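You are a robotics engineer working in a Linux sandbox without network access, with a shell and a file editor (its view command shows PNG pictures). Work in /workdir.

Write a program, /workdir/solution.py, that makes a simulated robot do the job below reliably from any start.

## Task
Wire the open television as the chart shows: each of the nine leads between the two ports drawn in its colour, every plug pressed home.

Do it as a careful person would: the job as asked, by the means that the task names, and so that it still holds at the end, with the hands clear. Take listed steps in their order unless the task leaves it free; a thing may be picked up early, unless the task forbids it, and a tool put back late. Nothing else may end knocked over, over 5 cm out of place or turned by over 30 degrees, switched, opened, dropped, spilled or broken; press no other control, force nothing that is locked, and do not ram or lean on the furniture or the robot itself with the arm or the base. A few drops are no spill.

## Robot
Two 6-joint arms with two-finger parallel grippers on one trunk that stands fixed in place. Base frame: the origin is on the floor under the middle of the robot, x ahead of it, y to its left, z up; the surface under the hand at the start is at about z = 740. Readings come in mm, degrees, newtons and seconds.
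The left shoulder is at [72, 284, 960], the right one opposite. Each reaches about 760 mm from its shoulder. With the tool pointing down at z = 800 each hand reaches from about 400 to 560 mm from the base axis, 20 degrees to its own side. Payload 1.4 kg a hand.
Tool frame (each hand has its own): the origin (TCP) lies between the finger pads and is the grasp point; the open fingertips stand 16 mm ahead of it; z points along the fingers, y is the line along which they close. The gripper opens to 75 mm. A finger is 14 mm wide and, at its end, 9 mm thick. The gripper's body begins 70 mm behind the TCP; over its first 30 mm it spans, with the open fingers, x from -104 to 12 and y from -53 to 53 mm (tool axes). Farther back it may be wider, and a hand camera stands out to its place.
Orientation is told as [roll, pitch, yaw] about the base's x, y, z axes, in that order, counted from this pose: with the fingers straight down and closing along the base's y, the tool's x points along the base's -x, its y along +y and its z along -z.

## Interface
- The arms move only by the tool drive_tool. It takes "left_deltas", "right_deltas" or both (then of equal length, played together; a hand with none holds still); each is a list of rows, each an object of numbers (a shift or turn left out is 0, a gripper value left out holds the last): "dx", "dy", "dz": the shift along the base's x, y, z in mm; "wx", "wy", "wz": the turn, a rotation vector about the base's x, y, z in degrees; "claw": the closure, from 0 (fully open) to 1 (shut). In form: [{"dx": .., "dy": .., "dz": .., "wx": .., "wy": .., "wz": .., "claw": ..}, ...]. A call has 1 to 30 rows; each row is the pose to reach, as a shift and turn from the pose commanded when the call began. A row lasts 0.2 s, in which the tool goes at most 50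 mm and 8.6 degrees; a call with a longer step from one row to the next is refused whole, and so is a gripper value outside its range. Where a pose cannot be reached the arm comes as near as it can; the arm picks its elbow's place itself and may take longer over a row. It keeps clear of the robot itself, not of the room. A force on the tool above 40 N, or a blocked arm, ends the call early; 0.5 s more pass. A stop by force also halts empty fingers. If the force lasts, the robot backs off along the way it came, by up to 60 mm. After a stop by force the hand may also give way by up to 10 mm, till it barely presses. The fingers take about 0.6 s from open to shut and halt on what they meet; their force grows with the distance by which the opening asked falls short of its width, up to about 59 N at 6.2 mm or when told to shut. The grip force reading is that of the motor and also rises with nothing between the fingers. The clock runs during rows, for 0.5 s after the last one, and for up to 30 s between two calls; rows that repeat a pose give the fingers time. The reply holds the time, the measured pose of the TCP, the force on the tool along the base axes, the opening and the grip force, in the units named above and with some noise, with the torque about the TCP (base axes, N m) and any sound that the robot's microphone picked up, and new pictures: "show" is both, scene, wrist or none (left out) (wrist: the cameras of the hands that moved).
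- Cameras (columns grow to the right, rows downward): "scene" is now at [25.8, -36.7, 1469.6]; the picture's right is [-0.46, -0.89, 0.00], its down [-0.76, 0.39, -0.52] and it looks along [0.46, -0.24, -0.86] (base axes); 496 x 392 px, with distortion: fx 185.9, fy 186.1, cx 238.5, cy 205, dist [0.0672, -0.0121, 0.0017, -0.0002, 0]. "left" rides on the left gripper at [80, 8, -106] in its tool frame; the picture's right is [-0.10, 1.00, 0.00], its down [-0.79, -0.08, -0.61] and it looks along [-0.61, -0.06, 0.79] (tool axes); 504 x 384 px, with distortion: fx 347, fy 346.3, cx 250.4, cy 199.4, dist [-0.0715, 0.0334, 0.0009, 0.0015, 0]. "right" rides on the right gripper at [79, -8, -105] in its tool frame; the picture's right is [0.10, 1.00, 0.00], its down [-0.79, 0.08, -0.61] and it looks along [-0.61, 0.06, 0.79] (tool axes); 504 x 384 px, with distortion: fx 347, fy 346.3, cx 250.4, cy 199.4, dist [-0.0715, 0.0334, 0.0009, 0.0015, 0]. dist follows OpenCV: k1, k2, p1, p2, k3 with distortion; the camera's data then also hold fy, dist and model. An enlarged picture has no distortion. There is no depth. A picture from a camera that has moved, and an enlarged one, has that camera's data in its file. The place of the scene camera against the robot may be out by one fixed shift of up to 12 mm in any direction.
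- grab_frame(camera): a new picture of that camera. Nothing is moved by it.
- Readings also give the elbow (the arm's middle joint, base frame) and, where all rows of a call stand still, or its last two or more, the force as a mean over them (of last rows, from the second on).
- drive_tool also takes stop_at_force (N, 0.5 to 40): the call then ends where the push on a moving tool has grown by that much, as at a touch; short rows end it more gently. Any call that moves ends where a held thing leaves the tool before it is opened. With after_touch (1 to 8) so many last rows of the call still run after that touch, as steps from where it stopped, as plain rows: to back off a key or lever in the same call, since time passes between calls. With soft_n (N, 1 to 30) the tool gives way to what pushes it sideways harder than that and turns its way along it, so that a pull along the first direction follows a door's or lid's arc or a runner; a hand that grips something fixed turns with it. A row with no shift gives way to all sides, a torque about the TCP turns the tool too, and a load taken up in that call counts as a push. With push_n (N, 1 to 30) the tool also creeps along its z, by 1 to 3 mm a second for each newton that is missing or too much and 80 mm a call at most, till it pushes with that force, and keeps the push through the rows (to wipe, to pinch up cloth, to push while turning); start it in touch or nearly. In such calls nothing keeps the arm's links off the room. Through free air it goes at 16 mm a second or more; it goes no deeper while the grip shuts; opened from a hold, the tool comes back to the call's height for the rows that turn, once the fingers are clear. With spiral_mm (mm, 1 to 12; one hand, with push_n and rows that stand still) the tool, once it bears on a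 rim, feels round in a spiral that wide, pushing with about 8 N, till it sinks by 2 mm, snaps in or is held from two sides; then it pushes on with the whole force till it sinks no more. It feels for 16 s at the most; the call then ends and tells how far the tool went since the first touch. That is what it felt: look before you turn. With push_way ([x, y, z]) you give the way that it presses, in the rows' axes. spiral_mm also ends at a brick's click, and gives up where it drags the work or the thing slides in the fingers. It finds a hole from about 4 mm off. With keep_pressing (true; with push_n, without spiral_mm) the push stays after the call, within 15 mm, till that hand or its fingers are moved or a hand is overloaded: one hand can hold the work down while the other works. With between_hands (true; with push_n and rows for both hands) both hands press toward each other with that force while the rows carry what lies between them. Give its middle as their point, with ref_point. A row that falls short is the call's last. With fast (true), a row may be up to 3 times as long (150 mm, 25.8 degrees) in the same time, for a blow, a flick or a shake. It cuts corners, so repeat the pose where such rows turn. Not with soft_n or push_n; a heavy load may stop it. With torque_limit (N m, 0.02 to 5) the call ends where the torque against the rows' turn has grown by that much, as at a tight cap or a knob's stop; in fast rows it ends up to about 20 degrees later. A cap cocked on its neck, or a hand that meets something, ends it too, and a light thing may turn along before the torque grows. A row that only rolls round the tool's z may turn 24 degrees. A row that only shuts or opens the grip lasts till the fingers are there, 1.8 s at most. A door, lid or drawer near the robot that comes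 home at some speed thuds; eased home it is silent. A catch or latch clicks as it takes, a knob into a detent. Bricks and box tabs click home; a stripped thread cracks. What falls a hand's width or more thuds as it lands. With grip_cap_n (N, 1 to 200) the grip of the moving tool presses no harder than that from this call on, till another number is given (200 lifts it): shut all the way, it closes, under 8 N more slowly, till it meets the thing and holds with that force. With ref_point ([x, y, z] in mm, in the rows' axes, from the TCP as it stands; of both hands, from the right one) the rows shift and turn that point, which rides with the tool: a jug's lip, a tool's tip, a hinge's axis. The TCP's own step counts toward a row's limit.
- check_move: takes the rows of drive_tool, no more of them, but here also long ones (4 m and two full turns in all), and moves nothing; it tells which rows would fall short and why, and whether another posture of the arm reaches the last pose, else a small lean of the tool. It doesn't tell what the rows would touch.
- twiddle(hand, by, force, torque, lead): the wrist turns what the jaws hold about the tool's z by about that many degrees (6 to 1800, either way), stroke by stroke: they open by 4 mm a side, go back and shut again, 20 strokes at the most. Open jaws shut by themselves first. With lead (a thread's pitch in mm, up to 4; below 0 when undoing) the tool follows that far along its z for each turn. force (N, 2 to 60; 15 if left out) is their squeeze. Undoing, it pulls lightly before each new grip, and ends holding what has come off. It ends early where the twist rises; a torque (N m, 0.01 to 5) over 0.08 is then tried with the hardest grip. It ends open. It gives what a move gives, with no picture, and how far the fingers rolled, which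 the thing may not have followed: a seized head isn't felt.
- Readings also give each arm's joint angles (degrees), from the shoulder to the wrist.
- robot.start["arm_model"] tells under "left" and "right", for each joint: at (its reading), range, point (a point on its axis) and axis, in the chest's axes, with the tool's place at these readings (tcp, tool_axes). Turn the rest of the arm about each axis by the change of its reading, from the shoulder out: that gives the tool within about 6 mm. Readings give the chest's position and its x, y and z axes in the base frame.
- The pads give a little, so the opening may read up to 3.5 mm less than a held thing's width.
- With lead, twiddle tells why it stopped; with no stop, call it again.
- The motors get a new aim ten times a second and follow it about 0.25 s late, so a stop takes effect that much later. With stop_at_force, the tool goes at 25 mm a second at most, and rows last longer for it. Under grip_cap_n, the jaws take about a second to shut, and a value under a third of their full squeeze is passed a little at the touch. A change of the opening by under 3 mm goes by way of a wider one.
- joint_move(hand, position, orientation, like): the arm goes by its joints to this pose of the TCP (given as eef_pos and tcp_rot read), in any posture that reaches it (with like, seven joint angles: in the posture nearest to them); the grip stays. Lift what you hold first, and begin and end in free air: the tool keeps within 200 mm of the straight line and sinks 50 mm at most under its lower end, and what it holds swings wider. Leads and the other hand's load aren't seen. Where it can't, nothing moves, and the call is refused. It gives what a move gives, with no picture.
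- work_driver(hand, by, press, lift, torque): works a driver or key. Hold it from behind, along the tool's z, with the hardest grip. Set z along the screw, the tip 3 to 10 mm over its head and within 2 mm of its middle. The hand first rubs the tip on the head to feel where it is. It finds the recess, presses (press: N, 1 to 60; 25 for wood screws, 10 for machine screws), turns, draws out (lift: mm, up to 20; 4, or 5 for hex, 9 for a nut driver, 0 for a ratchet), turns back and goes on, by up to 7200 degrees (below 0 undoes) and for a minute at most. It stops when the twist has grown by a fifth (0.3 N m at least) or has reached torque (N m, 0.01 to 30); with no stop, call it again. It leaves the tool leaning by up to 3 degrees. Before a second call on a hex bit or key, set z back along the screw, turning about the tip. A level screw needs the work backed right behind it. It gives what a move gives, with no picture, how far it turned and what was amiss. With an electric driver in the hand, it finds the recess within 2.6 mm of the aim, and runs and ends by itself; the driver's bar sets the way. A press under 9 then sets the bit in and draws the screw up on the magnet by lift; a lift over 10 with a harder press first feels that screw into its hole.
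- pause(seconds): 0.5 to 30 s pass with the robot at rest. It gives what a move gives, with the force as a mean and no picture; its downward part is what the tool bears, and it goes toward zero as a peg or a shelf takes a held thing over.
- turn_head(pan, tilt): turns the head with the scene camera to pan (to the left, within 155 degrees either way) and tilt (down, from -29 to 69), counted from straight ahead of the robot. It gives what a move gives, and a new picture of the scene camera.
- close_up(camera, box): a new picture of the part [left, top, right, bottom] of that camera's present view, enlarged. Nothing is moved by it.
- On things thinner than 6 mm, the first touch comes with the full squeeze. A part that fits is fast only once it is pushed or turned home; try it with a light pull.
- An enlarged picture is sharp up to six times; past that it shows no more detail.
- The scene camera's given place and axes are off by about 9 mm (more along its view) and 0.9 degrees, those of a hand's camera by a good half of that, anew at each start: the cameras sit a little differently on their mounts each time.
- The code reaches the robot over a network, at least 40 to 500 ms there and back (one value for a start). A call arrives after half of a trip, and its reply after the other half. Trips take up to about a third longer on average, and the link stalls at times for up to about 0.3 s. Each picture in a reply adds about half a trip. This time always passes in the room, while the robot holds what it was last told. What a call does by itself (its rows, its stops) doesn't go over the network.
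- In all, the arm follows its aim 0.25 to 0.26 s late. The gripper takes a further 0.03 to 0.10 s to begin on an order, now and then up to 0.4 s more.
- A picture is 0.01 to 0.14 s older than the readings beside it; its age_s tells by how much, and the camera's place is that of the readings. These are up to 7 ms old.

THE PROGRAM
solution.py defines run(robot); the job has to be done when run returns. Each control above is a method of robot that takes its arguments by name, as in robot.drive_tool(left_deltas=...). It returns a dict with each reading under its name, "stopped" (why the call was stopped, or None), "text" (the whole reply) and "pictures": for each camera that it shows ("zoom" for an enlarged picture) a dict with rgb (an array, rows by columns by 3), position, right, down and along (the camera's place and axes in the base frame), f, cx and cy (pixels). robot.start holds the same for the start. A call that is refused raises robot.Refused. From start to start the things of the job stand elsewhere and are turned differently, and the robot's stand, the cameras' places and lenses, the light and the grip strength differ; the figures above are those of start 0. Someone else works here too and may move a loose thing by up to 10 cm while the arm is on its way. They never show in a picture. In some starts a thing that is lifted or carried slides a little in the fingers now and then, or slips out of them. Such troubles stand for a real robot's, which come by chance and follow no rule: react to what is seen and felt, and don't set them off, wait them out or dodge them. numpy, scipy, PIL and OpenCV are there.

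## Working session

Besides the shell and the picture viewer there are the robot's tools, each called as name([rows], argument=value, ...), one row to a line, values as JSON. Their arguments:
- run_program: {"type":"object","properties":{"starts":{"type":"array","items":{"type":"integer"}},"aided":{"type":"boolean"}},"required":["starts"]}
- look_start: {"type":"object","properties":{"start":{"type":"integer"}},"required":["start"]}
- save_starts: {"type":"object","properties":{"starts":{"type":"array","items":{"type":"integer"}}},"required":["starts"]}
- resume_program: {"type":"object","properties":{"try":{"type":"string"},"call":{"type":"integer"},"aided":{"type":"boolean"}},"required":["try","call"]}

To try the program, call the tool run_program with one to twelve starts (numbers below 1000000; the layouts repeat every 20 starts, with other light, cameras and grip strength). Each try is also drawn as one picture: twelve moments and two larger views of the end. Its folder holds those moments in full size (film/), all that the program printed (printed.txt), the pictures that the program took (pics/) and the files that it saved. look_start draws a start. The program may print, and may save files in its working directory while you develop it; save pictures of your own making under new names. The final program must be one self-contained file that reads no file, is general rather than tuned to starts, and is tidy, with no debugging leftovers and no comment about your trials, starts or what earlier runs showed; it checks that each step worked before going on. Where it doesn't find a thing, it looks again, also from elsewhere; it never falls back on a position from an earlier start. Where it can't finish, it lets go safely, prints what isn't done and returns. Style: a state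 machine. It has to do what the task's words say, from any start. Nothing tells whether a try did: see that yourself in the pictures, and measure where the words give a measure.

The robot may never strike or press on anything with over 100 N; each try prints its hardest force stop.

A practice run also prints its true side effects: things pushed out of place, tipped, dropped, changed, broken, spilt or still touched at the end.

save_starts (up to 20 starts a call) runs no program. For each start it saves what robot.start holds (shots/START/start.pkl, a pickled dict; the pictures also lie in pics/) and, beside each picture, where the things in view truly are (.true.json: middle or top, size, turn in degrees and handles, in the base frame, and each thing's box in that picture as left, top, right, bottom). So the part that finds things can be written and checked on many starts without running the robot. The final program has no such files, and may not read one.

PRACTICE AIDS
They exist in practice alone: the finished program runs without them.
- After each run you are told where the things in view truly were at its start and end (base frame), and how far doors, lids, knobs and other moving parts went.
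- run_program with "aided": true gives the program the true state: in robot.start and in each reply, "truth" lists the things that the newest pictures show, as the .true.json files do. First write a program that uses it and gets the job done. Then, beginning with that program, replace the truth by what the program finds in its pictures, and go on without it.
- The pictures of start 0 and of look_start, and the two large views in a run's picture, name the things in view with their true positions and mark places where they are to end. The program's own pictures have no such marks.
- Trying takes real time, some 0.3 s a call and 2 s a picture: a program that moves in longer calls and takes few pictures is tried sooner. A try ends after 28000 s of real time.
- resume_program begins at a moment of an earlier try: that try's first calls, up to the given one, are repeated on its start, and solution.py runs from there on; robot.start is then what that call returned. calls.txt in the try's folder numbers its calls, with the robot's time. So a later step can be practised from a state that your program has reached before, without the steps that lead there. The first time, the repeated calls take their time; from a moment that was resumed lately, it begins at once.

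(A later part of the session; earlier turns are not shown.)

```bash
cd /workdir/dev; cat p4_hand.py p5_arm.py
```

```text
# ---------------------------------------------------------------- the hand and the arm's reach

DOWN = np.diag([-1.0, 1.0, -1.0])  # the tool's axes with the fingers straight down
SIDES = {"left": 1, "right": -1}
OPENING = 75.0
FINGERTIP = 16.0
FINGER = np.array([  # the corners of a finger as it shows, in the tool frame, y counted from its inner face
    (6.75, 0, 13.2), (6.75, 2.25, 13.2), (7.2, 6.7, -13.7), (7.9, 21.4, -50.6), (-7.3, 0, 13.2), (-44.3, 0, -38.1),
    (-7.3, 2.25, 13.2), (6.4, 23, -60), (6.4, 0, -60), (-60, 0, -60), (-60, 10, -60), (7.2, 0, -13.7),
])
PALM = lattice([-104, 14], [-62, 62], [-100, -60])
HAND_BALLS = np.array([(0, 0, 8, 8), (81, 8, -117, 24), (-3, 48, -42, 20), (-3, -48, -42, 20), (-71, 0, -54, 62)], float)
PLATE_MIDDLE, PLATE_HALF = np.array([50, 0, 830]), np.array([110, 432, 20])
JOINT_LOW = np.array([-148, -88, 13.8, -88, 2, -118.0])
JOINT_HIGH = np.array([173, 118, 175, 88, 178, 118.0])


def finger(side, opening):
    return (FINGER + [0, opening / 2, 0]) * [1, side, 1]


def finger_edges(opening):
    edges = Edges()
    for side in (-1, 1):
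        tip, outer, knee, shoulder, back, rear = finger(side, opening)[:6]
        edges.line(outer, knee, (0, side, 0), BLACK, 3, 1.5)
        edges.line(knee, knee + 0.75 * (shoulder - knee), (0, side, 0), BLACK, 4, 3)
        edges.line(tip, outer, (1, 0, 1), BLACK, 0.55)
        edges.line(back, back + 0.6 * (rear - back), (0, -side, 0), BLACK, 5, 2)
    return edges.done()


def find_mount(pic, tool, opening):
    """The hand camera's pose in the tool frame, from where the open fingers show in its picture."""
    edges = finger_edges(opening)
    shifts = lattice(span(16, 1), span(10, 1), span(17, 1))
    best = shifts[score_shifts(pic, tool, edges, shifts @ tool[:3, :3].T, 1.5).argmax()]
    T, share, _ = fit_edges([(pic, edges)], tool @ pose(best), (4, 4, 4, 0.4, 0.4, 0.4), (3, 2, 2), edges[:, :3].mean(0))
    return inv(T) @ pic.T, share


def joints_for(hand, T):
    """The six joint angles that give the tool this pose in the base frame, or None."""
    s, R = SIDES[hand], T[:3, :3]
    wrist = T[:3, 3] - 166.3 * R[:, 2] - 44 * R[:, 0] - [60, 300 * s, 960]
    yaw = heading(wrist)
    z = rz(-yaw) @ R[:, 2]
    pitch, lean = np.degrees(np.arctan2(-z[0], -z[2])), np.degrees(np.arcsin(np.clip(z[1], -1, 1)))
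    roll = heading((rx(-lean) @ ry(-pitch) @ rz(-yaw) @ R @ DOWN)[:, 0])
    joint = rz(-yaw) @ wrist + ry(pitch) @ [0, 0, 74] - [20, 0, 0]
    upper, fore = 264, np.hypot(245, 60)
    cosine = (joint @ joint - upper ** 2 - fore ** 2) / (2 * upper * fore)
    if abs(cosine) > 1:
        return None
    bend = np.arccos(cosine)
    shoulder = np.degrees(np.arctan2(joint[0], joint[2]) - np.arctan2(fore * np.sin(bend), upper + fore * cosine))
    elbow = np.degrees(bend + np.arctan2(60, 245))
    return np.array([-s * yaw, shoulder, elbow, pitch - shoulder - elbow + 180, 90 + s * lean, s * roll])


def joint_margin(hand, T):
    """How many degrees the joint nearest to its end has left at this pose."""
    q = joints_for(hand, T)
    return -90.0 if q is None else float(np.minimum(q - JOINT_LOW, JOINT_HIGH - q).min())


def pose_at(hand, q):
    """The tool's pose in the base frame at these joint angles."""
    s = SIDES[hand]
    yaw, pitch = rz(-s * q[0]), ry(q[1] + q[2] + q[3] - 180)
    R = yaw @ pitch @ rx(s * (q[4] - 90)) @ rz(s * q[5]) @ DOWN
    wrist = [20, 0, 0] + ry(q[1]) @ ([0, 0, 264] + ry(q[2]) @ [-60, 0, 245]) - pitch @ [0, 0, 74]
    return pose(yaw @ wrist + [60, 300 * s, 960] + 166.3 * R[:, 2] + 44 * R[:, 0], R)


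def clearance(hand, T):
    """How far the hand keeps from the robot's own base plate and from the foot of its arm."""
    centres = apply(T, HAND_BALLS[:, :3] * [1, SIDES[hand], 1])
    plate = norm(np.maximum(abs(centres - PLATE_MIDDLE) - PLATE_HALF, 0))
    foot = np.hypot(np.maximum(norm(abs(centres[:, :2] - [60, 0]) - [0, 300]) - 58, 0), np.maximum(centres[:, 2] - 1000, 0))
    return float((np.minimum(plate, foot) - HAND_BALLS[:, 3]).min())


def limbs(hand, T):
    """Balls (place and radius) that cover the hand and the arm at this pose in the base frame, all but the fingertips."""
    s, q = SIDES[hand], joints_for(hand, T)
    balls = [np.c_[apply(T, HAND_BALLS[1:, :3] * [1, s, 1]), HAND_BALLS[1:, 3]]]
    if q is not None:
        frame = pose([60, 300 * s, 960], rz(-s * q[0]))
        elbow = [20, 0, 0] + ry(q[1]) @ [0, 0, 264]
        joint = elbow + ry(q[1] + q[2]) @ [-60, 0, 245]
        chain = [*apply(frame, [[20, 0, 0], elbow, joint]), apply(T, [-44, 0, -166]), apply(T, [-44, 0, -100])]
        balls += [np.c_[np.linspace(a, b, int(norm(b - a) / 45) + 2), np.full(int(norm(b - a) / 45) + 2, 48)] for a, b in zip(chain, chain[1:])]
    return np.vstack(balls)


def apart(left, right):
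    """How far the two arms keep from each other at these poses in the base frame."""
    a, b = limbs("left", left), limbs("right", right)
    return float((norm(a[:, None, :3] - b[:, :3]) - a[:, None, 3] - b[:, 3]).min())


# ---------------------------------------------------------------- moving and looking

DEAD_BAND = np.array([0.25, -0.45, 0.45, -0.35, 0.32, 0.32])  # how far friction holds each joint off its aim
SHAKE = np.array([2.6, -2.3, 2.0, -1.7, 1.4, -1.1, 0.8, -0.5, 0.2, 0])


class Rig:
    """The robot, its latest readings, and the pose of its base in the set's frame."""

    def __init__(self, robot):
        self.robot, self.reply, self.base = robot, robot.start, np.eye(4)
        self.arms = {name: Arm(self, name) for name in SIDES}

    def call(self, control, **arguments):
        reply = getattr(self.robot, control)(**arguments)
        if "clock" in reply:
            self.reply = reply
        return reply

    def picture(self, camera, box=None):
        """A new picture, enlarged if a box is given, with its camera as the robot reads it."""
        if box is None:
            return Picture(self.call("grab_frame", camera=camera)["pictures"][camera])
        return Picture(self.call("close_up", camera=camera, box=[int(round(v)) for v in box])["pictures"]["zoom"])

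    def tracks(self, goals, pace):
        """For each arm the rows that lead through its poses, in step with the other's and so many mm long at most."""
        ways = {arm: [arm.aim, *map(arm.as_read, poses)] for arm, poses in goals.items()}
        tracks = {arm: [] for arm in goals}
        for legs in zip(*([arm.between(a, b) for a, b in zip(way, way[1:])] for arm, way in ways.items())):
            steps = [inv(leg(k)) @ leg(k + 0.1) for leg in legs for k in np.arange(10) / 10]
            count = int(10 * max(max(norm(T[:3, 3]) / pace, norm(turn_of(T[:3, :3])) / 7.5) for T in steps)) + 1
            for arm, leg in zip(goals, legs):
                tracks[arm] += [leg(k / count) for k in range(1, count + 1)]
        return tracks

    def follow(self, tracks, opening=None, **options):
        """Commands one row for each pose, given as the arm reads it. Gives the text of the replies."""
        text = ""
        for first in range(0, max(map(len, tracks.values())), 30):
            deltas = {}
            for arm, track in tracks.items():
                batch = track[first:first + 30]
                steps = [np.r_[T[:3, 3] - arm.aim[:3, 3], turn_of(T[:3, :3] @ arm.aim[:3, :3].T)] for T in batch]
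                rows = [dict(zip(("dx", "dy", "dz", "wx", "wy", "wz"), map(float, step))) for step in steps]
                if opening is not None:
                    rows[0]["claw"] = 1 - opening / OPENING
                deltas[f"{arm.name}_deltas"], arm.aim = rows, batch[-1]
            reply = self.call("drive_tool", **deltas, **options)
            text += reply["text"]
            for arm in tracks:
                log("  drive", arm, len(rows), options, reply)
            if reply["stopped"] or "out of reach" in reply["text"]:
                for arm in tracks:
                    arm.aim = arm.read()
                break
        return text

    def move(self, goals, pace=40.0):
        return self.follow(self.tracks(goals, pace))


def box_round(pic, points, most=6.0):
    """The part of a picture, in its proportions, that holds these points."""
    uv = pic.project(points)
    low, high = uv.min(0), uv.max(0)
    half = pic.size / 2 * np.clip(((high - low) / pic.size).max(), 1 / most, 1)
    centre = np.clip((low + high) / 2, half, pic.size - half)
    return np.r_[centre - half, centre + half]


class Arm:
    """One arm. Its poses are in the set's frame: the readings, corrected by what its camera saw last."""

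    def __init__(self, rig, name):
        self.rig, self.name = rig, name
        self.shift, self.tilt = np.zeros(3), np.eye(3)
        self.aim = self.read()
        self.camera = Picture(rig.reply["pictures"][name])
        self.told_mount = inv(self.read()) @ self.camera.T
        self.mount, self.mount_share = find_mount(self.camera, self.read(), self.get("grip_width"))

    def get(self, reading):
        return np.array(self.rig.reply[f"{self.name}_{reading}"], float)

    def read(self):
        return pose(self.get("eef_pos"), Rotation.from_euler("xyz", self.get("tcp_rot"), degrees=True).as_matrix() @ DOWN)

    def corrected(self, read):
        return self.rig.base @ pose(read[:3, 3] + self.shift, self.tilt @ read[:3, :3])

    def as_read(self, T):
        T = inv(self.rig.base) @ T
        return pose(T[:3, 3] - self.shift, self.tilt.T @ T[:3, :3])

    def tool(self):
        return self.corrected(self.read())

    def look(self, points=None):
        """A picture of the hand's camera, enlarged round the points if any are given, with the hand masked."""
        self.camera.T = self.tool() @ self.mount
        pic = self.rig.picture(self.name, None if points is None else box_round(self.camera, points))
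        tool = self.corrected(pic.T @ inv(self.told_mount))
        pic.T = tool @ self.mount
        for side in (-1, 1):
            pic.hide(apply(tool, finger(side, self.get("grip_width"))), int(pic.f[0] / 170))
        pic.hide(apply(tool, PALM))
        return pic

    def correct(self, motion):
        """Takes it that the tool's true pose is this motion of the one believed so far."""
        true, read = inv(self.rig.base) @ motion @ self.tool(), self.read()
        self.shift, self.tilt = true[:3, 3] - read[:3, 3], true[:3, :3] @ read[:3, :3].T

    def sight_set(self, held=None, near=False):
        """Corrects the readings by a picture of the set; `near` if they were so corrected close by. Tells whether it fitted."""
        pic = self.look()
        if held is not None:
            pic.hide(apply(self.tool() @ held, plug_parts(18)[0]), 2)
        for reach in (0, 20, 70) if near else (20, 70):
            T, share, doubt = locate_set(pic, np.eye(4), reach)
            log("sight", reach, show(inv(self.tool()) @ inv(T) @ self.tool()), round(share, 2), doubt)
            if share > 0.6:
                self.correct(inv(T))
                return True
        return False

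    def joints(self, T):
        return joints_for(self.name, self.as_read(T))

    def room(self, T):
        """How well the arm reaches a pose: below zero it is too near a joint's end or the robot's own body."""
        T = self.as_read(T)
        return min(joint_margin(self.name, T) - 4, (clearance(self.name, T) - 10) / 2)

    def eased(self, T):
        """The pose, leant away from the arm's foot or toward it as little as it takes to be within reach."""
        out = unit((T[:3, 3] - apply(self.rig.base, [60, 300 * SIDES[self.name], 0])) * [1, 1, 0])
        leant = [pose(T[:3, 3], turn(a * np.cross(out, UP)) @ T[:3, :3]) for a in sorted(range(-30, 61, 5), key=abs)]
        return max(leant, key=lambda T: min(self.room(T), 3))

    def follow(self, track, opening=None, **options):
        return self.rig.follow({self: track}, opening, **options)

    def between(self, start, goal):
        """The way from one pose as read to another with all joints turning evenly, as a function of 0 to 1."""
        a, b = joints_for(self.name, start), joints_for(self.name, goal)
        if a is None or b is None:
            spin = turn_of(goal[:3, :3] @ start[:3, :3].T)
            return lambda k: pose((1 - k) * start[:3, 3] + k * goal[:3, 3], turn(k * spin) @ start[:3, :3])
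        return lambda k: pose_at(self.name, (1 - k) * a + k * b)

    def track(self, goals, pace):
        return self.rig.tracks({self: goals}, pace)[self]

    def move(self, *goals, pace=40.0, **options):
        return self.follow(self.track(goals, pace), **options)

    def shaken(self, read, strength):
        q = joints_for(self.name, read)
        return read if q is None else pose_at(self.name, q + strength * DEAD_BAND)

    def settle(self, goal, tolerance=1.0, tries=3, pace=20.0, **options):
        """Goes to a pose in free air and works the joints' friction off by a dying shake. Gives the miss."""
        for _ in range(tries):
            track = self.track([goal], pace)
            self.follow(track + [self.shaken(track[-1], s) for s in SHAKE], **options)
            miss = self.read()[:3, 3] - self.aim[:3, 3]
            self.aim = pose(miss * (1 if norm(miss) > 2.5 else 0.5)) @ self.aim
            spin = turn_of(self.read()[:3, :3] @ self.aim[:3, :3].T)
            self.aim[:3, :3] = turn(spin * (1 if norm(spin) > 1 else 0.5)) @ self.aim[:3, :3]
            if norm(miss) < tolerance:
                break
        return norm(miss)

    def shove(self, shift, spin=(0, 0, 0), about=(0, 0, 0)):
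        """Moves the commanded pose on, turning about a point of the tool. What the hand presses with stays."""
        aim = self.corrected(self.aim)
        return self.move(nudge(np.r_[shift, spin], apply(aim, about)) @ aim, pace=3)

    def grip(self, opening, force=None):
        self.follow([self.aim], opening, **({} if force is None else {"grip_cap_n": force}))
        return self.get("grip_width")
```

```bash
cd /workdir/dev; cat p6_work.py ecommon.py etools.py e26.py
```

```text
# ---------------------------------------------------------------- handling a plug

PAD = np.array([0.0, 0.0, 12.0])  # where between the fingers a plug is held
TIP_CORNERS = lattice([-7.3, 7.3], [0], [FINGERTIP])
LEANS = np.arange(-40, 31, 5)  # above 0 the fingers point toward the speakers' edge


def grasp_pose(plug, lean, facing, floor):
    """The tool's pose for taking a plug by its sides, with the tongue toward the camera's side (facing 1) or away (-1)."""
    R = rz(heading(-facing * plug[:3, 2])) @ ry(lean) @ DOWN
    T = pose(apply(plug, [0, 0, -PIVOT]) - R @ PAD, R)
    return pose([0, 0, max(floor - apply(T, TIP_CORNERS)[:, 2].min(), 0)]) @ T


def upright(held, tip):
    """The tool's pose that holds the plug straight down with its tip at a point."""
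    return pose(tip, DOWN) @ inv(held)


def leans_at(arm, socket):
    """The leans with which an arm can work at a socket."""
    def fits(lean):
        return all(arm.room(pose(mouth(socket) + p, ry(lean) @ DOWN) @ pose(-PAD)) > 1 for p in ([-10, 0, 7], [10, 0, 7], [0, 0, 40]))
    return np.array([lean for lean in LEANS if fits(lean)])


def wall_gap(tilt, height):
    """How far from a socket's middle a plug's pivot is, at this height, when the tilted plug touches the socket's wall."""
    along = np.linspace(0, 20, 81)
    half = np.interp(along, [0, 1.35, 7.5, 8.3], [1.47, 2.32, 2.32, 4.5])
    s, c = np.sin(np.radians(tilt)), np.cos(np.radians(tilt))
    ahead, level = half * c + (PIVOT - along) * s, height + half * s - (PIVOT - along) * c
    return 6.5 + ahead[level <= max(level.min(), -0.7)].max()


def turn_at_wall(arm, held, socket, leans, angle):
    """Turns a lightly held plug between the fingers to an angle, by pressing its tongue against a socket's wall.

    The arm gives way much, so each step is watched. Gives the plug's pose in the hand as the steps suggest it.
    """
    pivot, side = pivot_of(held), np.sign(angle_of(held) - angle)
    lean = np.clip(side * 35 - angle_of(held), leans.min(), leans.max())
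    last_lean = np.clip(side * 18 - angle, leans.min(), leans.max())
    if side * (last_lean - lean) < 0:
        lean = last_lean
    tilt, end = side * (angle_of(held) + lean), max(side * (angle + last_lean), -10)

    def height(tilt):
        return min(PIVOT * np.cos(np.radians(tilt)) - 7, 8.5)

    def before(gap, up):
        spot = [side * (wall_gap(tilt, height(tilt)) + gap), 0, height(tilt) + up]
        return pose(mouth(socket) + spot, ry(lean) @ DOWN) @ pose(-pivot)

    arm.move(before(6, 25), before(6, 14))
    arm.sight_set(held)
    arm.settle(before(6, 11), 3, 1)
    arm.move(before(6, 1), before(-2, 0), pace=5)
    for _ in range(14):
        if not arm.sight_set(held, near=True):
            break
        x, y, z = apply(arm.tool(), pivot) - mouth(socket)
        tilts = np.arange(tilt, -30, -1)
        tilt = tilts[np.argmax([wall_gap(t, z) <= side * x for t in tilts[:-1]] + [True])]
        left = side * x - wall_gap(end, z)
        trace(arm, f"x {x:.1f} y {y:.1f} z {z:.1f} lean {lean:.0f} tilt {side * tilt:.0f} left {left:.1f}")
        spin = np.clip(last_lean - lean, -16, 16) if tilt < 30 else 0
        if left < 0.9 and abs(last_lean - lean) < 1:
            break
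        ahead = np.clip(0.8 * left, -2, 0 if spin else 4)
        arm.shove([-side * ahead, -0.5 * y, 0.6 * (height(min(tilt, 35)) - z)], [0, spin, 0], pivot)
        lean += spin
    here = arm.tool()
    arm.move(pose([side * 7, 0, 1]) @ here, pose([side * 7, 0, 20]) @ here, pace=7)
    return held_pose(pivot, side * tilt - np.degrees(np.arctan2(-here[0, 2], -here[2, 2])))


def view_held(arm, held):
    """An enlarged picture of the held plug, with the tool's pose."""
    pic = arm.look(apply(arm.tool() @ pose(pivot_of(held), ry(-35)), lattice([-17, 22], [-14, 14], [0])))
    return pic, pic.T @ inv(arm.mount)


def sight_slot(arm, held, socket):
    """Corrects the readings by an enlarged picture of the slot under the held plug. Tells whether it was seen."""
    pic = arm.look(mouth(socket) + lattice([-12, 12], [-13, 13], [0]))
    for part in plug_parts(SOCKETS[socket, 2]):
        pic.hide(apply(arm.tool() @ held, part), 5)
    ray = unit(mouth(socket) - pic.eye)
    frame = pose(mouth(socket), np.column_stack([unit(np.cross([0, 1, 0], ray)), unit(np.cross(ray, np.cross([0, 1, 0], ray))), ray]))
    edges = slot_edges(SOCKETS[[socket]], 0.5)
    edges = np.c_[apply(inv(frame), edges[:, :3]), edges[:, 3:6] @ frame[:3, :3], edges[:, 6:9] @ frame[:3, :3], edges[:, 9:]]
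    shifts = lattice(span(5, 0.25), span(5, 0.25), [0]) @ frame[:3, :3].T
    start = pose(shifts[score_shifts(pic, frame, edges, shifts, 6, 1.0).argmax()]) @ frame
    T, share, _ = fit_edges([(pic, edges)], start, (3, 3, 0, 0, 0, 0), (8, 5, 4), (0, 0, 0), floor=0.1)
    log("   slot", (frame[:3, 3] - T[:3, 3]).round(2), round(share, 2))
    if share > 0.5:
        arm.correct(frame @ inv(T))
    return share > 0.5


def tip_of(arm, held):
    return apply(arm.tool() @ held, [0, 0, 0])


def wiggle(arm, poses, strength=1.4):
    """Goes slowly through the poses, shaking the joints so that their friction doesn't lead the tool astray."""
    track = [arm.as_read(T) for T in poses]
    return arm.follow([arm.shaken(T, strength * (-1) ** k) for k, T in enumerate(track)] + track[-1:])

import pickle
def setup(robot):
    rig=Rig(robot);L,R=rig.arms['left'],rig.arms['right']
    L.move(pose([300,250,1000],DOWN),pose([100,580,1000],DOWN))
    rig.call('turn_head',pan=-5,tilt=62)
    pic=rig.picture('scene')
    T,share,d=locate_set(pic,pose([270,-20,788]),reach=120,yaws=span(12,3),spread=(20,20,10,1,1,5))
    log('set',show(T),share);rig.base=inv(T)
    return rig,L,R
_call=Rig.call
def call(self,control,**k):
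    self.calls=getattr(self,'calls',0)+1
    self.last=_call(self,control,**k);return self.last
Rig.call=call
def trs(rig,col): return [(t['centre'],t['yaw'],t['tilt']) for t in rig.last.get('truth',[]) if t['name']==col+' plug']
def held_truth(arm,col):
    ts=trs(arm.rig,col);p=arm.read()[:3,3]
    return min(ts,key=lambda t:norm(t[0]-p)) if ts else None
def true_plug(rig,things,col,i=0):
    t=sorted([t for t in things if t['name']==col+' plug'],key=lambda t:t['centre'][0])[i];a=rz(t['yaw'])@[0,-1 if i==0 else 1,0]
    return rig.base@pose(np.array(t['centre'])+12*a,rz(heading(-a))@ry(-90))
DATA=[]
def zoomhand(arm,col,w,tag='',H=None):
    pic=arm.look(apply(arm.tool(),lattice([-20,16],[-16,16],[0,38])))
    t=held_truth(arm,col)
    DATA.append(dict(n=arm.rig.calls,tag=tag,col=col,w=w,H=H,mount=arm.mount,tool=arm.tool(),base=arm.rig.base,truth=t,opening=float(arm.get('grip_width')),rgb=pic.rgb,f=pic.f,c=pic.c))
    pickle.dump(DATA,open('data.pkl','wb'));log('   zoom',arm.rig.calls,tag,t)
    return t
def pick(arm,P,col,w,lean=25,force=2,u=5,side=0,flip=False):
    def grasp(P):
        a=unit(P[:3,2]*[1,1,0]);R=rz(heading(a if flip else -a))@ry(-lean if flip else lean)@DOWN
        return pose(apply(P,[0,side,-15.5])-u*a-[0,0,4.5],R)@pose([-7.3 if flip else 7.3,0,-FINGERTIP])
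    arm.move(pose([0,0,110])@grasp(P),pose([0,0,50])@grasp(P),opening=w+8)
    for h,reach in ((50,30),(18,6)):
        pic=arm.look(apply(P,lattice([0],[-reach-12,reach+12],[-24-reach,reach])))
        G=[pose(P[:3,3],rz(a)@P[:3,:3]) for a in (-6,0,6)]
        P,sh,d=fit_plug(pic,G,lattice(span(reach,1.5),span(reach,1.5),[-8,0,8] if h>20 else [0]),col,w,(10,10,10,3,3,3))
        log('plug',P[:3,3],heading(P[:3,2]),round(sh,2))
        arm.settle(pose([0,0,18 if h>20 else 10])@grasp(P),2)
    arm.move(pose([0,0,-5])@grasp(P),pace=5)
    for k in range(3):
        assert arm.grip(0,force)>5
        if arm.get('grip_force')<4: break
        arm.grip(w+5)
    T=arm.tool();low=apply(T,lattice([-7.3,7.3],[0],[16]))[:,2].min()
    a=unit(P[:3,2]*[1,1,0]);c=apply(P,[0,0,-12]);log('floor by touch',low,'by sight',c[2]-4.5);c[2]=low+4.5
    H=inv(T)@pose(c+12*a,rz(heading(-a))@ry(-90))
    al=np.degrees(np.arctan2(H[0,2],H[2,2]));H=pose(H[:3,3]*[1,0,1],ry(al));log('H',show(H))
    zoomhand(arm,col,w,'picked',H)
    arm.move(pose([0,0,40])@T)
    return H
def alpha(H): return np.degrees(np.arctan2(H[0,2],H[2,2]))
RP=16.5
def turned(H,a):
    c=apply(H,[0,0,-RP]);return pose(c,ry(a))@pose([0,0,RP])
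def pivot(arm,H,col,w,S,lean,end=0,force=2,ztip=-6.5,zoom=False):
    Rm=ry(lean)@DOWN;c=apply(H,[0,0,-RP]);th=alpha(H)+lean;s=np.sign(th-end)
    def centre(t):
        t=np.radians(s*t);return S+[s*(6.5+2.5*np.cos(t)+(RP-1)*np.sin(t)),0,ztip+RP*np.cos(t)]
    def at(p): return pose(p-Rm@c,Rm)
    arm.move(at(centre(th)+[4*s,0,35]));arm.sight_set(H)
    arm.settle(at(centre(th)+[4*s,0,0]),1.2)
    ts=np.linspace(th,end,30);arc=np.array([centre(t) for t in ts]);lead=6
    now=th
    for k in range(12):
        nxt=end if abs(now-end)<14 else now-14*s
        arm.move(at(centre(nxt)-[lead*s,0,0]),pace=2.5)
        p=apply(arm.tool(),c);new=ts[np.argmin(abs(arc[:,0]-p[0]))]
        t=zoomhand(arm,col,w,'pivot') if zoom else held_truth(arm,col)
        log('     piv',round(nxt),'lead',round(lead,1),'geom',round(new),p-centre(new),'true',t and t[2])
        if abs(new-end)<5: break
        lead+=np.clip(0.7*s*(p[0]-centre(nxt)[0]),0,4) if abs(now-new)<9 else 0
        now=new
    T=arm.tool();arm.move(pose([4*s,0,2])@T,pose([4*s,0,16])@T,pace=8);arm.grip(0,200)
    return turned(H,new-lean)
def insert(arm,H,S,gap=3):
    G=pose(S,DOWN)@inv(H);assert arm.room(G)>0
    arm.move(pose([0,0,12])@G);arm.sight_set(H)
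    arm.settle(pose([0,0,gap])@G,0.8,4)
    tr=[arm.shaken(arm.as_read(pose([0,0,gap-0.7*(k+1)])@G),1.4*(-1)**k) for k in range(28)]
    t=arm.follow(tr+[arm.as_read(pose([0,0,gap-19.6])@G)])
    log('  tip',apply(arm.tool()@H,[0,0,0])-S,'snap' in t)
    return G,t
TRAYS={0:(388,-165),2:(391,-218),3:(382,-165),4:(350,-215),5:(407,-176),7:(346,-215),9:(338,-165),11:(401,-225),12:(393,-123),13:(340,-167),14:(336,-171),17:(334,-169),18:(347,-130),19:(338,-115)}
ORDER='yellow blue brown green white pink purple red orange'.split()
def layout(things):
    t=[t for t in things if t['name']=='yellow lead'][0]
    return min(TRAYS,key=lambda k:norm(np.array(TRAYS[k])-t['centre'][:2])),t
def tray_plug(rig,things,col,far):
    t=[t for t in things if t['name']=='yellow plug'][0];y=layout(things)[1];R=rz(t['yaw']+90)
    c=np.array(y['centre'])+R@[113*(1 if far else -1),-35*ORDER.index(col),2];a=R@[1 if far else -1,0,0]
    return rig.base@pose(c+12*a,rz(heading(-a))@ry(-90))
def alpha_true(arm,col,expect):
    t=held_truth(arm,col)
    if t is None: return expect,None
    z=(inv(arm.rig.base)@arm.tool())[:3,2];lean=np.degrees(np.arctan2(-arm.tool()[0,2],-arm.tool()[2,2]))
    return min([t[2]-lean,-t[2]-lean],key=lambda a:abs(a-expect)),t
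def keep(arm,pic,tool,col,w,H,tag,al,t):
    DATA.append(dict(n=arm.rig.calls,tag=tag,col=col,w=w,H=H,mount=arm.mount,tool=tool,base=arm.rig.base,truth=t,alpha=al,opening=float(arm.get('grip_width')),rgb=pic.rgb,f=pic.f,c=pic.c))
    pickle.dump(DATA,open('data.pkl','wb'))
def check(arm,H,col,w,tag,expect):
    pic,tool=view_held(arm,H);al,t=alpha_true(arm,col,expect);keep(arm,pic,tool,col,w,H,tag,al,t)
    E,sc=measure_held([(pic,tool)],H,np.arange(-20,90,.5),2,col,w)
    log('   held',arm.rig.calls,tag,'true %.0f est %.0f'%(al,angle_of(E)),round(sc,2),t)
    return al,(pic,tool)
def grab(arm,P,col,w,lean,facing,side=0,fit=True,caps=(1.5,)):
    floor=top_of(FLOORS,P[:3,3])
    G=lambda P:grasp_pose(P@pose([0,side,0]),lean,facing,P[2,3]-4.5 if floor<-40 else floor)
    log('grab room',arm.room(G(P)))
    arm.move(pose([0,0,120])@G(P),pose([0,0,50])@G(P),opening=w+8)
    for h,reach in ((50,30),(18,6)):
        pic=arm.look(apply(P,lattice([0],[-reach-12,reach+12],[-24-reach,reach])))
        if fit:
            Gs=[pose(P[:3,3],rz(a)@P[:3,:3]) for a in (-6,0,6)]
            P,sh,d=fit_plug(pic,Gs,lattice(span(reach,1.5),span(reach,1.5),[-8,0,8] if h>20 else [0]),col,w,(10,10,10,3,3,3))
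            log('plug',P[:3,3],heading(P[:3,2]),round(sh,2))
        else:
            DATA.append(dict(n=arm.rig.calls,tag='lying',col=col,w=w,P=P,T=pic.T,rgb=pic.rgb,f=pic.f,c=pic.c,mask=pic.mask));arm.sight_set()
        arm.settle(pose([0,0,18 if h>20 else 10])@G(P),2,2)
    flat=abs(P[2,2])<0.2
    arm.move(pose([0,0,-5 if flat else -1])@G(P),pace=5)
    for cap in caps:
        arm.grip(w+8);t=arm.rig.reply['clock']
        for k in range(4):
            light=float(arm.grip(0,cap))
            if light<w+0.6: break
        log('GRIP',cap,k,round(arm.rig.reply['clock']-t,1),light,arm.get('grip_force'))
    assert light>5
    H=inv(arm.tool())@P;al=angle_of(H)
    if flat:
        T=arm.tool();low=apply(T,TIP_CORNERS)[:,2].min();c=apply(P,[0,0,-PIVOT]);log('floor by touch',low,'by sight',c[2]-4.5);c[2]=low+4.5
        H=held_pose(apply(inv(T),c)*[1,0,1],al)
    else: H=held_pose(pivot_of(H)*[1,0,1],al)
    log('H',pivot_of(H),al)
    check(arm,H,col,w,'picked',al)
    return H,light
SETS={0: [265.7, -32.8, 4.5], 1: [243.2, 259.6, 47.6], 2: [332.6, -36.5, 3.0], 3: [259.4, 24.4, -1.0], 4: [236.1, -53.0, 2.2], 5: [284.6, -4.8, 7.2], 6: [199.1, 325.3, 44.4], 7: [243.0, -68.9, 7.0], 8: [262.8, 269.5, 44.3], 9: [208.4, -35.0, -1.1], 10: [245.4, 215.9, 51.0], 11: [298.2, -44.7, -1.2], 12: [282.1, 23.4, -0.3], 13: [204.9, -5.6, -6.4], 14: [239.7, 11.9, 4.4], 15: [295.2, 292.5, 47.1], 16: [176.5, 278.2, 39.0], 17: [248.3, 0.1, 7.0], 18: [248.1, 36.9, 5.9], 19: [235.8, 66.8, 2.1]}
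def true_set(things):
    x,y,a=SETS[layout(things)[0]];return pose([x,y,789],rz(a))
def lean_of(T): return np.degrees(np.arctan2(-T[0,2],-T[2,2]))
def ori(yaw,tilt,roll=0): return rz(yaw)@rx(roll)@ry(tilt)@DOWN
def stash(arm,pic,tag,col,w,P,**k):
    DATA.append(dict(n=arm.rig.calls,tag=tag,col=col,w=w,P=P,T=pic.T,tool=arm.tool(),rgb=pic.rgb,f=pic.f,c=pic.c,mask=pic.mask,base=arm.rig.base,truth=trs(arm.rig,col),opening=float(arm.get('grip_width')),**k));pickle.dump(DATA,open('data.pkl','wb'))
def overview(rig,p,r=170):
    rig.camera.T=rig.camera.T
    rig.picture('scene',box_round(rig.camera,apply(inv(rig.base),p+lattice([-r,r],[-r,r],[0]))))
def trl(rig,col): return [(apply(inv(true_set(rig.robot.start['truth'])),c).round().astype(int).tolist(),y,t) for c,y,t in trs(rig,col)]
def pick_tongue(B,P,col,w):
    def G(P,lean): 
        R=rz(heading(P[:3,2]))@ry(lean)@DOWN;T=pose(apply(P,[0,0,0.3])-R@[0,0,12.5],R)
        return pose([0,0,P[2,3]-4.5-apply(T,TIP_CORNERS)[:,2].min()])@T
    lean=max((0,-5,-10,-15,-20),key=lambda l:min(B.room(G(P,l)),B.room(pose([0,0,50])@G(P,l)),2));log('pick lean',lean,B.room(G(P,lean)))
    B.move(B.eased(pose([0,0,120])@G(P,lean)),pose([0,0,50])@G(P,lean),opening=60)
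    for h,reach in ((50,30),(18,6),(10,3)):
        pic=B.look(apply(P,lattice([0],[-reach-12,reach+12],[-24-reach,reach])))
        Gs=[pose(P[:3,3],rz(a)@P[:3,:3]) for a in (-6,0,6)]
        P,sh,d=fit_plug(pic,Gs,lattice(span(reach,1.5),span(reach,1.5),[-8,0,8] if h>20 else [0]),col,w,(10,10,10,3,3,3))
        P=pose(P[:3,3],rz(heading(-P[:3,2]))@ry(-90));stash(B,pic,'lying',col,w,P)
        log('plug',P[:3,3],heading(P[:3,2]),round(sh,2))
        if h>10: B.settle(pose([0,0,18 if h>20 else 10])@G(P,lean),1.5,2,opening=w+12)
    wiggle(B,[pose([0,0,z])@G(P,lean) for z in (7,4,2,0,-2,-4,-5,-5)],1.0)
    borne=B.read()[2,3]-B.aim[2,3];log('borne',borne,B.get('force'))
    wiggle(B,[pose([0,0,max(borne-1,0)-5])@G(P,lean)]*4,1.0)
    width=float(B.grip(0,200));T=B.tool();H=inv(T)@P;log('GRIP',width,w,'H',show(H),'floor',apply(T,TIP_CORNERS)[:,2].min(),P[2,3]-4.5)
    stash(B,B.look(apply(P,lattice([0],[-18,18],[-30,8]))),'picked',col,w,P)
    return (pose([H[0,3],0,12.0],ry(angle_of(H))),P) if width>4 else (None,P)
SPOT=np.array([72,-56.5,-18.0]);YAW=-60
def stand(rig,B,H,P):
    at=lambda rear,yaw,e:pose(rear,ori(yaw,e-90))@pose([0,0,24.2])@inv(H)
    y0=heading(P[:3,2]);u0=rz(y0)@[1,0,0];other=P[:3,3]-250*u0;u=rz(-90)@[1,0,0];land=SPOT+14*u
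    def over(p,r,h,e): return max((at(p+rz(y)@[r,0,h],y,e) for y in range(-90,-40,5)),key=lambda T:min(B.room(T),2))
    goals=[pose([0,0,20])@B.tool()]+[at(other+r*u0+[0,0,h],y0,0) for r,h in ((205,60),(175,120),(120,185),(70,235),(60,275))]+[over(land,53,240,15)]
    goals=[B.eased(G) for G in goals];log('lift room',[round(B.room(G)) for G in goals]);B.move(*goals,pace=25)
    B.sight_set();B.settle(over(land,53,220,15),2,2);log('dangle',trl(rig,COL[0]),'rear',apply(B.tool()@H,[0,0,-24.2]));overview(rig,SPOT+60*u+[0,0,80])
    for p,way in ((land,((53,195,15),(70,180,15))),(SPOT,((110,150,15),(135,110,20),(148,65,30),(155,35,35)))):
        goals=[over(p,r,h,e) for r,h,e in way];log('stand room',[(round(B.room(G)),round(heading(-G[:3,0]))) for G in goals]);B.move(*goals,pace=10)
        log('standing',trl(rig,COL[0]),'rear',apply(B.tool()@H,[0,0,-24.2]))
    overview(rig,SPOT+60*u+[0,0,30])
def take(A,P,angle,col,w,tag,first):
    H=held_pose(np.array([0,0,12.5]),angle)@pose([0,0,1.0])
    for back,reach in first:
        A.settle(P@inv(H)@pose([0,0,-back]),1.5,2,opening=50 if back>10 else w+20)
        if tag=='stand' and back>20: A.sight_set()
        pic=A.look(apply(P,lattice([0],[-reach-13,reach+13],[-24-reach,reach])))
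        Gs=[P@nudge(np.array([0,0,0,0,a,b],float),np.array([0,0,-12.])) for a in ((-12,0,12) if tag=='stand' and back>20 else (0,)) for b in (-8,0,8)]
        shifts=lattice(span(reach,1.2),span(reach,1.2),[0])
        if tag!='stand': shifts=lattice(span(reach,1.2),span(reach,1.2),[-10,0,10] if back>20 else [0])@pic.T[:3,:3].T
        Q,sh,d=fit_plug(pic,Gs,shifts,col,w,(6,6,6,4,6,4) )
        log('take',tag,back,'moved',show(inv(P)@Q),round(sh,2),d,trl(A.rig,col));stash(A,pic,tag,col,w,Q,guess=P)
        P=Q
        if tag=='stand':
            ray=P[:3,3]-pic.eye;k=(SPOT[2]+0.3-P[2,3])/ray[2];log('   floor says',ray*k);
    A.settle(P@inv(H),1.0,2,pace=5)
    pic=A.look(apply(P,lattice([0],[-18,18],[-28,6])));Q,sh,d=fit_plug(pic,[P],lattice(span(3,.6),span(3,.6),[0])@pic.T[:3,:3].T,col,w,(3,3,3,2,3,2));stash(A,pic,tag+'0',col,w,Q,guess=P)
    log('take last',show(inv(P)@Q),round(sh,2));H=inv(A.tool())@Q
    width=float(A.grip(0,200));log('TAKEN',tag,width,w,'H',show(H),trl(A.rig,col))
    H=pose(H[:3,3]*[1,0,1],ry(angle_of(H)));stash(A,A.look(apply(Q,lattice([0],[-18,18],[-28,6]))),'held',col,w,A.tool()@H)
    return H if width>5 else None
def put(A,H,sock,col,w):
    S=mouth(sock);G=pose(S,DOWN)@inv(H);log('put room',A.room(G),'angle',angle_of(H))
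    A.move(pose([0,0,14])@G);A.sight_set(H)
    A.settle(pose([0,0,6])@G,1.5,2);A.sight_set(H,near=True);A.settle(pose([0,0,3])@G,0.8,3);sight_slot(A,H,sock)
    stash(A,A.look(S+lattice([-14,14],[-15,15],[0,16])),'hover',col,w,A.tool()@H,sock=sock);log('hover',tip_of(A,H)-S,trl(A.rig,col))
    e=(tip_of(A,H)-S)*[1,1,0];top=pose(-0.8*e)@A.corrected(A.aim)
    t=wiggle(A,[pose([0,0,-z])@top for z in np.arange(1,11)]);A.sight_set(H,near=True)
    log('down',tip_of(A,H)-S,'snap' in t,trl(A.rig,col));stash(A,A.look(S+lattice([-14,14],[-15,15],[0,16])),'down',col,w,A.tool()@H,sock=sock)
    if 'snap' not in t:
        t=A.follow([A.aim]*3,push_n=12,spiral_mm=4,push_way=[0,0,-1]);A.aim=A.read();A.sight_set(H,near=True)
        log('spiral',tip_of(A,H)-S,'snap' in t,trl(A.rig,col));stash(A,A.look(S+lattice([-14,14],[-15,15],[0,16])),'spiral',col,w,A.tool()@H,sock=sock)
    log('PUT',col,sock,'snap' in t)
    T=A.tool();wiggle(A,[pose([0,0,-1])@T]*4);A.grip(w+16);T=A.tool();A.move(T@pose([0,0,-25]),A.eased(pose([0,0,60])@T@pose([0,0,-25])),pace=20)
    log('left',trl(A.rig,col))
    return 'snap' in t
def meeting(A,B,HB,sock,angle):
    HA=held_pose(np.array([0,0,12.5]),angle)@pose([0,0,1.0]);best=(-99,)
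    for yaw,tilt,roll in lattice([-90,-75,-60,-45,-30],[-15,-25,-35,-45,-55],[-45,-30,-15,0,15]):
        P=pose(mouth(sock)+rz(yaw)@[85,0,80],ori(yaw,tilt,roll))
        m=min(A.room(P@inv(HA)),A.room(P@inv(HA)@pose([0,0,-45])),B.room(P@inv(HB)),6)-abs(roll)/10-abs(tilt+30)/20-abs(yaw+60)/40
        if m>best[0]: best=(m,yaw,tilt,roll,P)
    log('meeting',best[:4]);return best[4]
def run(robot):
    rig=Rig(robot);A,B=rig.arms['left'],rig.arms['right'];things=robot.start['truth']
    A.move(pose([300,250,1000],DOWN),pose([100,580,1000],DOWN));B.move(pose([100,-600,1000],DOWN))
    rig.call('turn_head',pan=-5,tilt=62);pic=rig.camera=rig.picture('scene')
    T,share,d=locate_set(pic,pose([270,-20,788]),reach=120,yaws=span(12,3),spread=(20,20,4,1,1,5));log('set',show(T),share);rig.base=inv(T)
    for col,s1,s2 in (('white',10,9),('yellow',1,5)):
        COL[0]=col;w=SOCKETS[s1,2];B.move(B.eased(pose([100,-150,180],DOWN)),B.eased(pose([80,-70,140],DOWN)),opening=70);B.sight_set()
        HB,P=pick_tongue(B,tray_plug(rig,things,col,True),col,w)
        if HB is None: log('MISSED');continue
        stand(rig,B,HB,P)
        P1=pose(SPOT,ori(-90,8));angle=min((a for a in range(18 if SOCKETS[s1,0]>30 else 8,45,2) if A.room(pose(SPOT+[0,0,17],ori(-90,8-a))@pose([0,0,-62]))>0 and A.room(pose(SPOT+[0,0,17],ori(-90,8-a))@pose([0,0,-12]))>0),default=45);log('angle',angle)
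        A.move(A.eased(pose([40,150,180],DOWN)),A.eased(pose(SPOT+[-10,40,130],ori(-90,-10))),opening=60);A.sight_set()
        HA=take(A,P1,angle,col,w,'stand',((50,25),(20,5),(8,3)))
        if HA is None: log('MISSED');return
        overview(rig,SPOT+[0,-60,30])
        M=meeting(A,B,HB,s1,25);wait=pose(rz(YAW)@[45,0,0]+[0,-20,0])@M@inv(HB);G=pose(mouth(s1),DOWN)@inv(HA)
        up=pose([0,0,75]);log('wait room',B.room(wait),'apart',apart(A.as_read(G),B.as_read(wait)))
        mid=lambda a,b:pose((a[:3,3]+b[:3,3])/2,turn(turn_of(b[:3,:3]@a[:3,:3].T)/2)@a[:3,:3])
        a0,b0,a1,b1=up@A.tool(),up@B.tool(),pose([0,0,55])@G,pose([0,0,15])@wait
        rig.move({A:[a0,mid(a0,a1),a1,pose([0,0,25])@G],B:[b0,mid(b0,b1),b1,wait]},pace=20);overview(rig,mouth(s1)+[30,-50,40])
        if not put(A,HA,s1,col,w): log('FAILED 1')
        H=held_pose(np.array([0,0,12.5]),25)
        A.move(A.eased(M@inv(H)@pose([0,0,-90])),opening=60);A.sight_set()
        B.move(M@inv(HB),pace=15);B.sight_set();B.settle(M@inv(HB),2,1);M=B.tool()@HB;overview(rig,M[:3,3],120)
        HA=take(A,M,25,col,w,'hand',((45,18),(20,5),(8,3)));B.look();overview(rig,M[:3,3],120)
        if HA is None: log('MISSED');return
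        B.grip(40);T=B.tool();B.move(T@pose([0,0,-30]),B.eased(T@pose([0,0,-90])),pace=15);B.move(B.eased(pose([100,-220,180],DOWN)))
        G=pose(mouth(s2),DOWN)@inv(HA);A.move(mid(A.tool(),pose([0,0,70])@G),pose([0,0,45])@G,pace=20)
        put(A,HA,s2,col,w);A.move(A.eased(pose([40,150,180],DOWN)),pose(apply(rig.base,[100,580,1000]),DOWN));overview(rig,np.array([100,100,0]),200);log('RESULT',trl(rig,col))
```

```bash
cd /workdir; ls runs | tail -8; ls runs/037*; ls runs/037_start0/pics | wc -l; cat dev/v.sh dev/lg.sh dev/dm.py dev/pd.py dev/all.py dev/elas.py dev/hplan.py; cd dev; ./lg.sh 037 'PUT|hover|down|spiral|TAKEN|slot|left' 200 0 9 11
```

```text
035_start7
035_start9
036_start0
036_start11
036_start9
037_start0
037_start11
037_start9
runs/037_start0:
calls.txt
data.pkl
film
film.png
log.txt
pics
printed.txt
solution.py

runs/037_start11:
calls.txt
data.pkl
film
film.png
log.txt
pics
printed.txt
solution.py

runs/037_start9:
calls.txt
data.pkl
film
film.png
log.txt
pics
printed.txt
solution.py
186
#!/bin/bash
# v.sh run cols scale pics...
cd /workdir; d=$(ls -d runs/$1*); cols=$2; sc=$3; shift 3
python - $d $cols $sc "$@" <<'P'
import sys,glob
from PIL import Image,ImageDraw
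d,cols,sc=sys.argv[1],int(sys.argv[2]),float(sys.argv[3]);al=sorted(glob.glob(d+'/pics/*.png'));fs=[]
for a in sys.argv[4:]:
    if a.startswith('t'): fs+=al[-int(a[1:]):]
    elif '-' in a: lo,hi=map(int,a.split('-'));fs+=[f for f in al if lo<=int(f.split('/')[-1].split('_')[0])<=hi]
    else: fs+=[f for f in al if int(f.split('/')[-1].split('_')[0])==int(a)]
w,h=int(504*sc),int(384*sc);W=Image.new('RGB',(w*cols,h*((len(fs)+cols-1)//cols)))
for i,f in enumerate(fs):
    im=Image.open(f).convert('RGB').resize((w,h),Image.LANCZOS);ImageDraw.Draw(im).text((3,3),f.split('/')[-1][:-4],fill='red');W.paste(im,(w*(i%cols),h*(i//cols)))
W.save('dev/a.png')
P
#!/bin/bash
# lg.sh run pattern maxchars starts...
r=$1;p=$2;m=$3;shift 3
for s in "$@"; do echo "== $s"; grep -E "$p" /workdir/runs/${r}_start$s/log.txt | sed 's/array//g;s/np.float64//g;s/np.True_/T/g' | sed -E 's/([0-9]\.[0-9]{2})[0-9]+/\1/g' | cut -c1-130 | tr -s ' ' | tr '\n' ';' | cut -c1-$m; echo; done
import sys,pickle,numpy as np
from PIL import Image,ImageDraw
def sheet(items,cols,sc=0.5,out='a.png'):
    w,h=int(504*sc),int(384*sc);W=Image.new('RGB',(w*cols,h*((len(items)+cols-1)//cols)))
    for i,(rgb,t) in enumerate(items):
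        im=Image.fromarray(rgb).resize((w,h),Image.LANCZOS);ImageDraw.Draw(im).text((3,3),t,fill='red');W.paste(im,(w*(i%cols),h*(i//cols)))
    W.save('/workdir/dev/'+out)
def data(run,s): return pickle.load(open(f'/workdir/runs/{run}_start{s}/data.pkl','rb'))
from all import *
from dm import data,sheet
def pic_of(d):
    T=d['T'];p=Picture(dict(rgb=d['rgb'],position=T[:3,3],right=T[:3,0],down=T[:3,1],along=T[:3,2],f=d['f'][0],cx=d['c'][0],cy=d['c'][1]));p.mask=d['mask'].copy();return p
def wire(pic,P,w,k=2,gain=1.0):
    im=cv2.resize(np.clip(pic.rgb*gain,0,255).astype(np.uint8),None,fx=k,fy=k,interpolation=cv2.INTER_CUBIC)
    for part in plug_parts(w):
        uv=(pic.project(apply(P,part))+.5)*k-.5
        h=cv2.convexHull(uv.astype(np.float32))[:,0]
        cv2.polylines(im,[np.round(h*16).astype(np.int32)],True,(255,0,255),1,cv2.LINE_AA,4)
    return im
import glob,os
for _f in sorted(glob.glob(os.path.dirname(os.path.abspath(__file__))+'/p[0-8]_*.py')): exec(compile(open(_f).read(),_f,'exec'))
from dv import load,mont,pickle,rpy2R,json
np.set_printoptions(precision=2,suppress=True,linewidth=170)
def show(T): return np.r_[T[:3,3],turn_of(T[:3,:3])].round(2)
def dots(pic,P,k=1,col=(255,0,0),im=None):
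    im=cv2.resize(pic.rgb,None,fx=k,fy=k,interpolation=cv2.INTER_CUBIC) if im is None else im
    for u in pic.project(P): cv2.circle(im,tuple(((u+.5)*k*16-8).astype(int)),12,col,-1,cv2.LINE_AA,4)
    return im
import numpy as np
from scipy.optimize import minimize
N=20;L=202.;ds=L/N
def shape(th,e):
    seg=np.c_[np.cos(th),np.sin(th)]*ds;p=np.vstack([[0,0],np.cumsum(seg,0)])
    return np.vstack([p,p[-1]+24.2*seg[-1]/ds])
def solve(e,tip=None,EI=1600,wc=0.5,th0=None):
    e=np.radians(e)
    def E(th):
        p=shape(th,e);d=np.diff(np.r_[e,th]);d[0]*=2**.5
        return EI/2*(d@d)/ds+wc*p[1:-1,1].mean()+(p[-2,1]*.6+p[-1,1]*.4)
    th0=np.linspace(e,-1.3,N) if th0 is None else th0
    cons=[] if tip is None else [dict(type='eq',fun=lambda th:shape(th,e)[-1]-tip)]
    r=minimize(E,th0,method='SLSQP',constraints=cons,options=dict(maxiter=500,ftol=1e-10))
    return r.x,shape(r.x,e),r.fun
if __name__=='__main__':
  for e in (0,20,40):
    th,p,_=solve(e);print('free',e,p[-1].round(),'tilt',(90+np.degrees(th[-1])).round())
  for e,D,h in [(0,80,170),(0,100,160),(0,120,140),(10,130,120),(20,130,100),(20,140,80),(30,130,70),(30,140,60),(30,150,50),(40,130,50),(40,140,40),(40,120,50),(40,150,30),(40,160,30),(40,140,20),(30,120,80),(20,120,100)]:
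    tip=np.array([D,-h],float);th,p,E0=solve(e,tip)
    fx=(solve(e,tip+[.5,0],th0=th)[2]-E0)/.5;fz=(solve(e,tip+[0,.5],th0=th)[2]-E0)/.5
    print(e,D,h,'tilt %.0f apex %.0f at %.0f  fx %.2f fz %.2f mu %.2f'%(90+np.degrees(th[-1]),p[:,1].max()+h,D-p[p[:,1].argmax(),0],fx,fz,fx/fz))
from all import *
import time
Ls=pickle.load(open('layouts.pkl','rb'))
def room(h,T): return min(joint_margin(h,T)-4,(clearance(h,T)-10)/2)
HB=lambda a:pose([-0.5,0,12.5],ry(a))
HA=held_pose(np.array([0,0,12.5]),22)
def ori(yaw,tilt,roll): return rz(yaw)@rx(roll)@ry(tilt)@DOWN
for k in (0,2,9,19):
  base=Ls[k][0]
  out=[]
  for s in (0,1,2,3,9,13,12,8,14):
    best=(-99,)
    for yaw,tilt,roll,r in lattice([-90,-75,-60,-45,-30],[-15,-25,-35,-45,-55],[-60,-45,-30,-15,0,15],[60]):
        P=base@pose(mouth(s)+rz(yaw)@[r+20,0,85],ori(yaw,tilt,roll));A,B=P@inv(HA),P@inv(HB(-85))
        m=min(room('left',A),room('right',B),6)-abs(roll)/10-abs(tilt+30)/20-abs(yaw+55)/40
        if m>best[0]:
            ap=apart(A,B);m=min(m,ap/2)
            if m>best[0]: best=(m,yaw,tilt,roll,ap,min(room('left',A),room('right',B)))
    out.append(f"{s}:{np.round(best).astype(int).tolist()}")
  print(k,*out)
== 0
TAKEN stand 16.8 18.0 H [ 5.7 -1. 27.3 1.2 19.2 -1.9] [([50, -48, -7], -179.0, 10), ([46, -208, 14], -179.0, 54)]; slot [-0.2 -0.1 -0.2] 1.0;hover [-0.6 -1.1 2.5] [([125, 179, 13], -88.0, 10), ([178, 

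== 9
TAKEN stand 1.3 18.0 H [14.5 -0.6 38.6 -0.5 19.5 -0.6] [([79, -42, -12], -81.0, 105), ([83, -199, 8], -177.0, 57)];

== 11
TAKEN stand 16.5 18.0 H [ 3.5 1.6 31.9 1.2 20.7 1.3] [([68, -61, -7], -173.0, 10), ([80, -221, 6], 180.0, 56)]; slot [ 0. -0.1 0. ] 1.0;hover [-0. 0.1 3.7] [([120, 173, 20], -91.0, 8), ([167, 43, 93],
```

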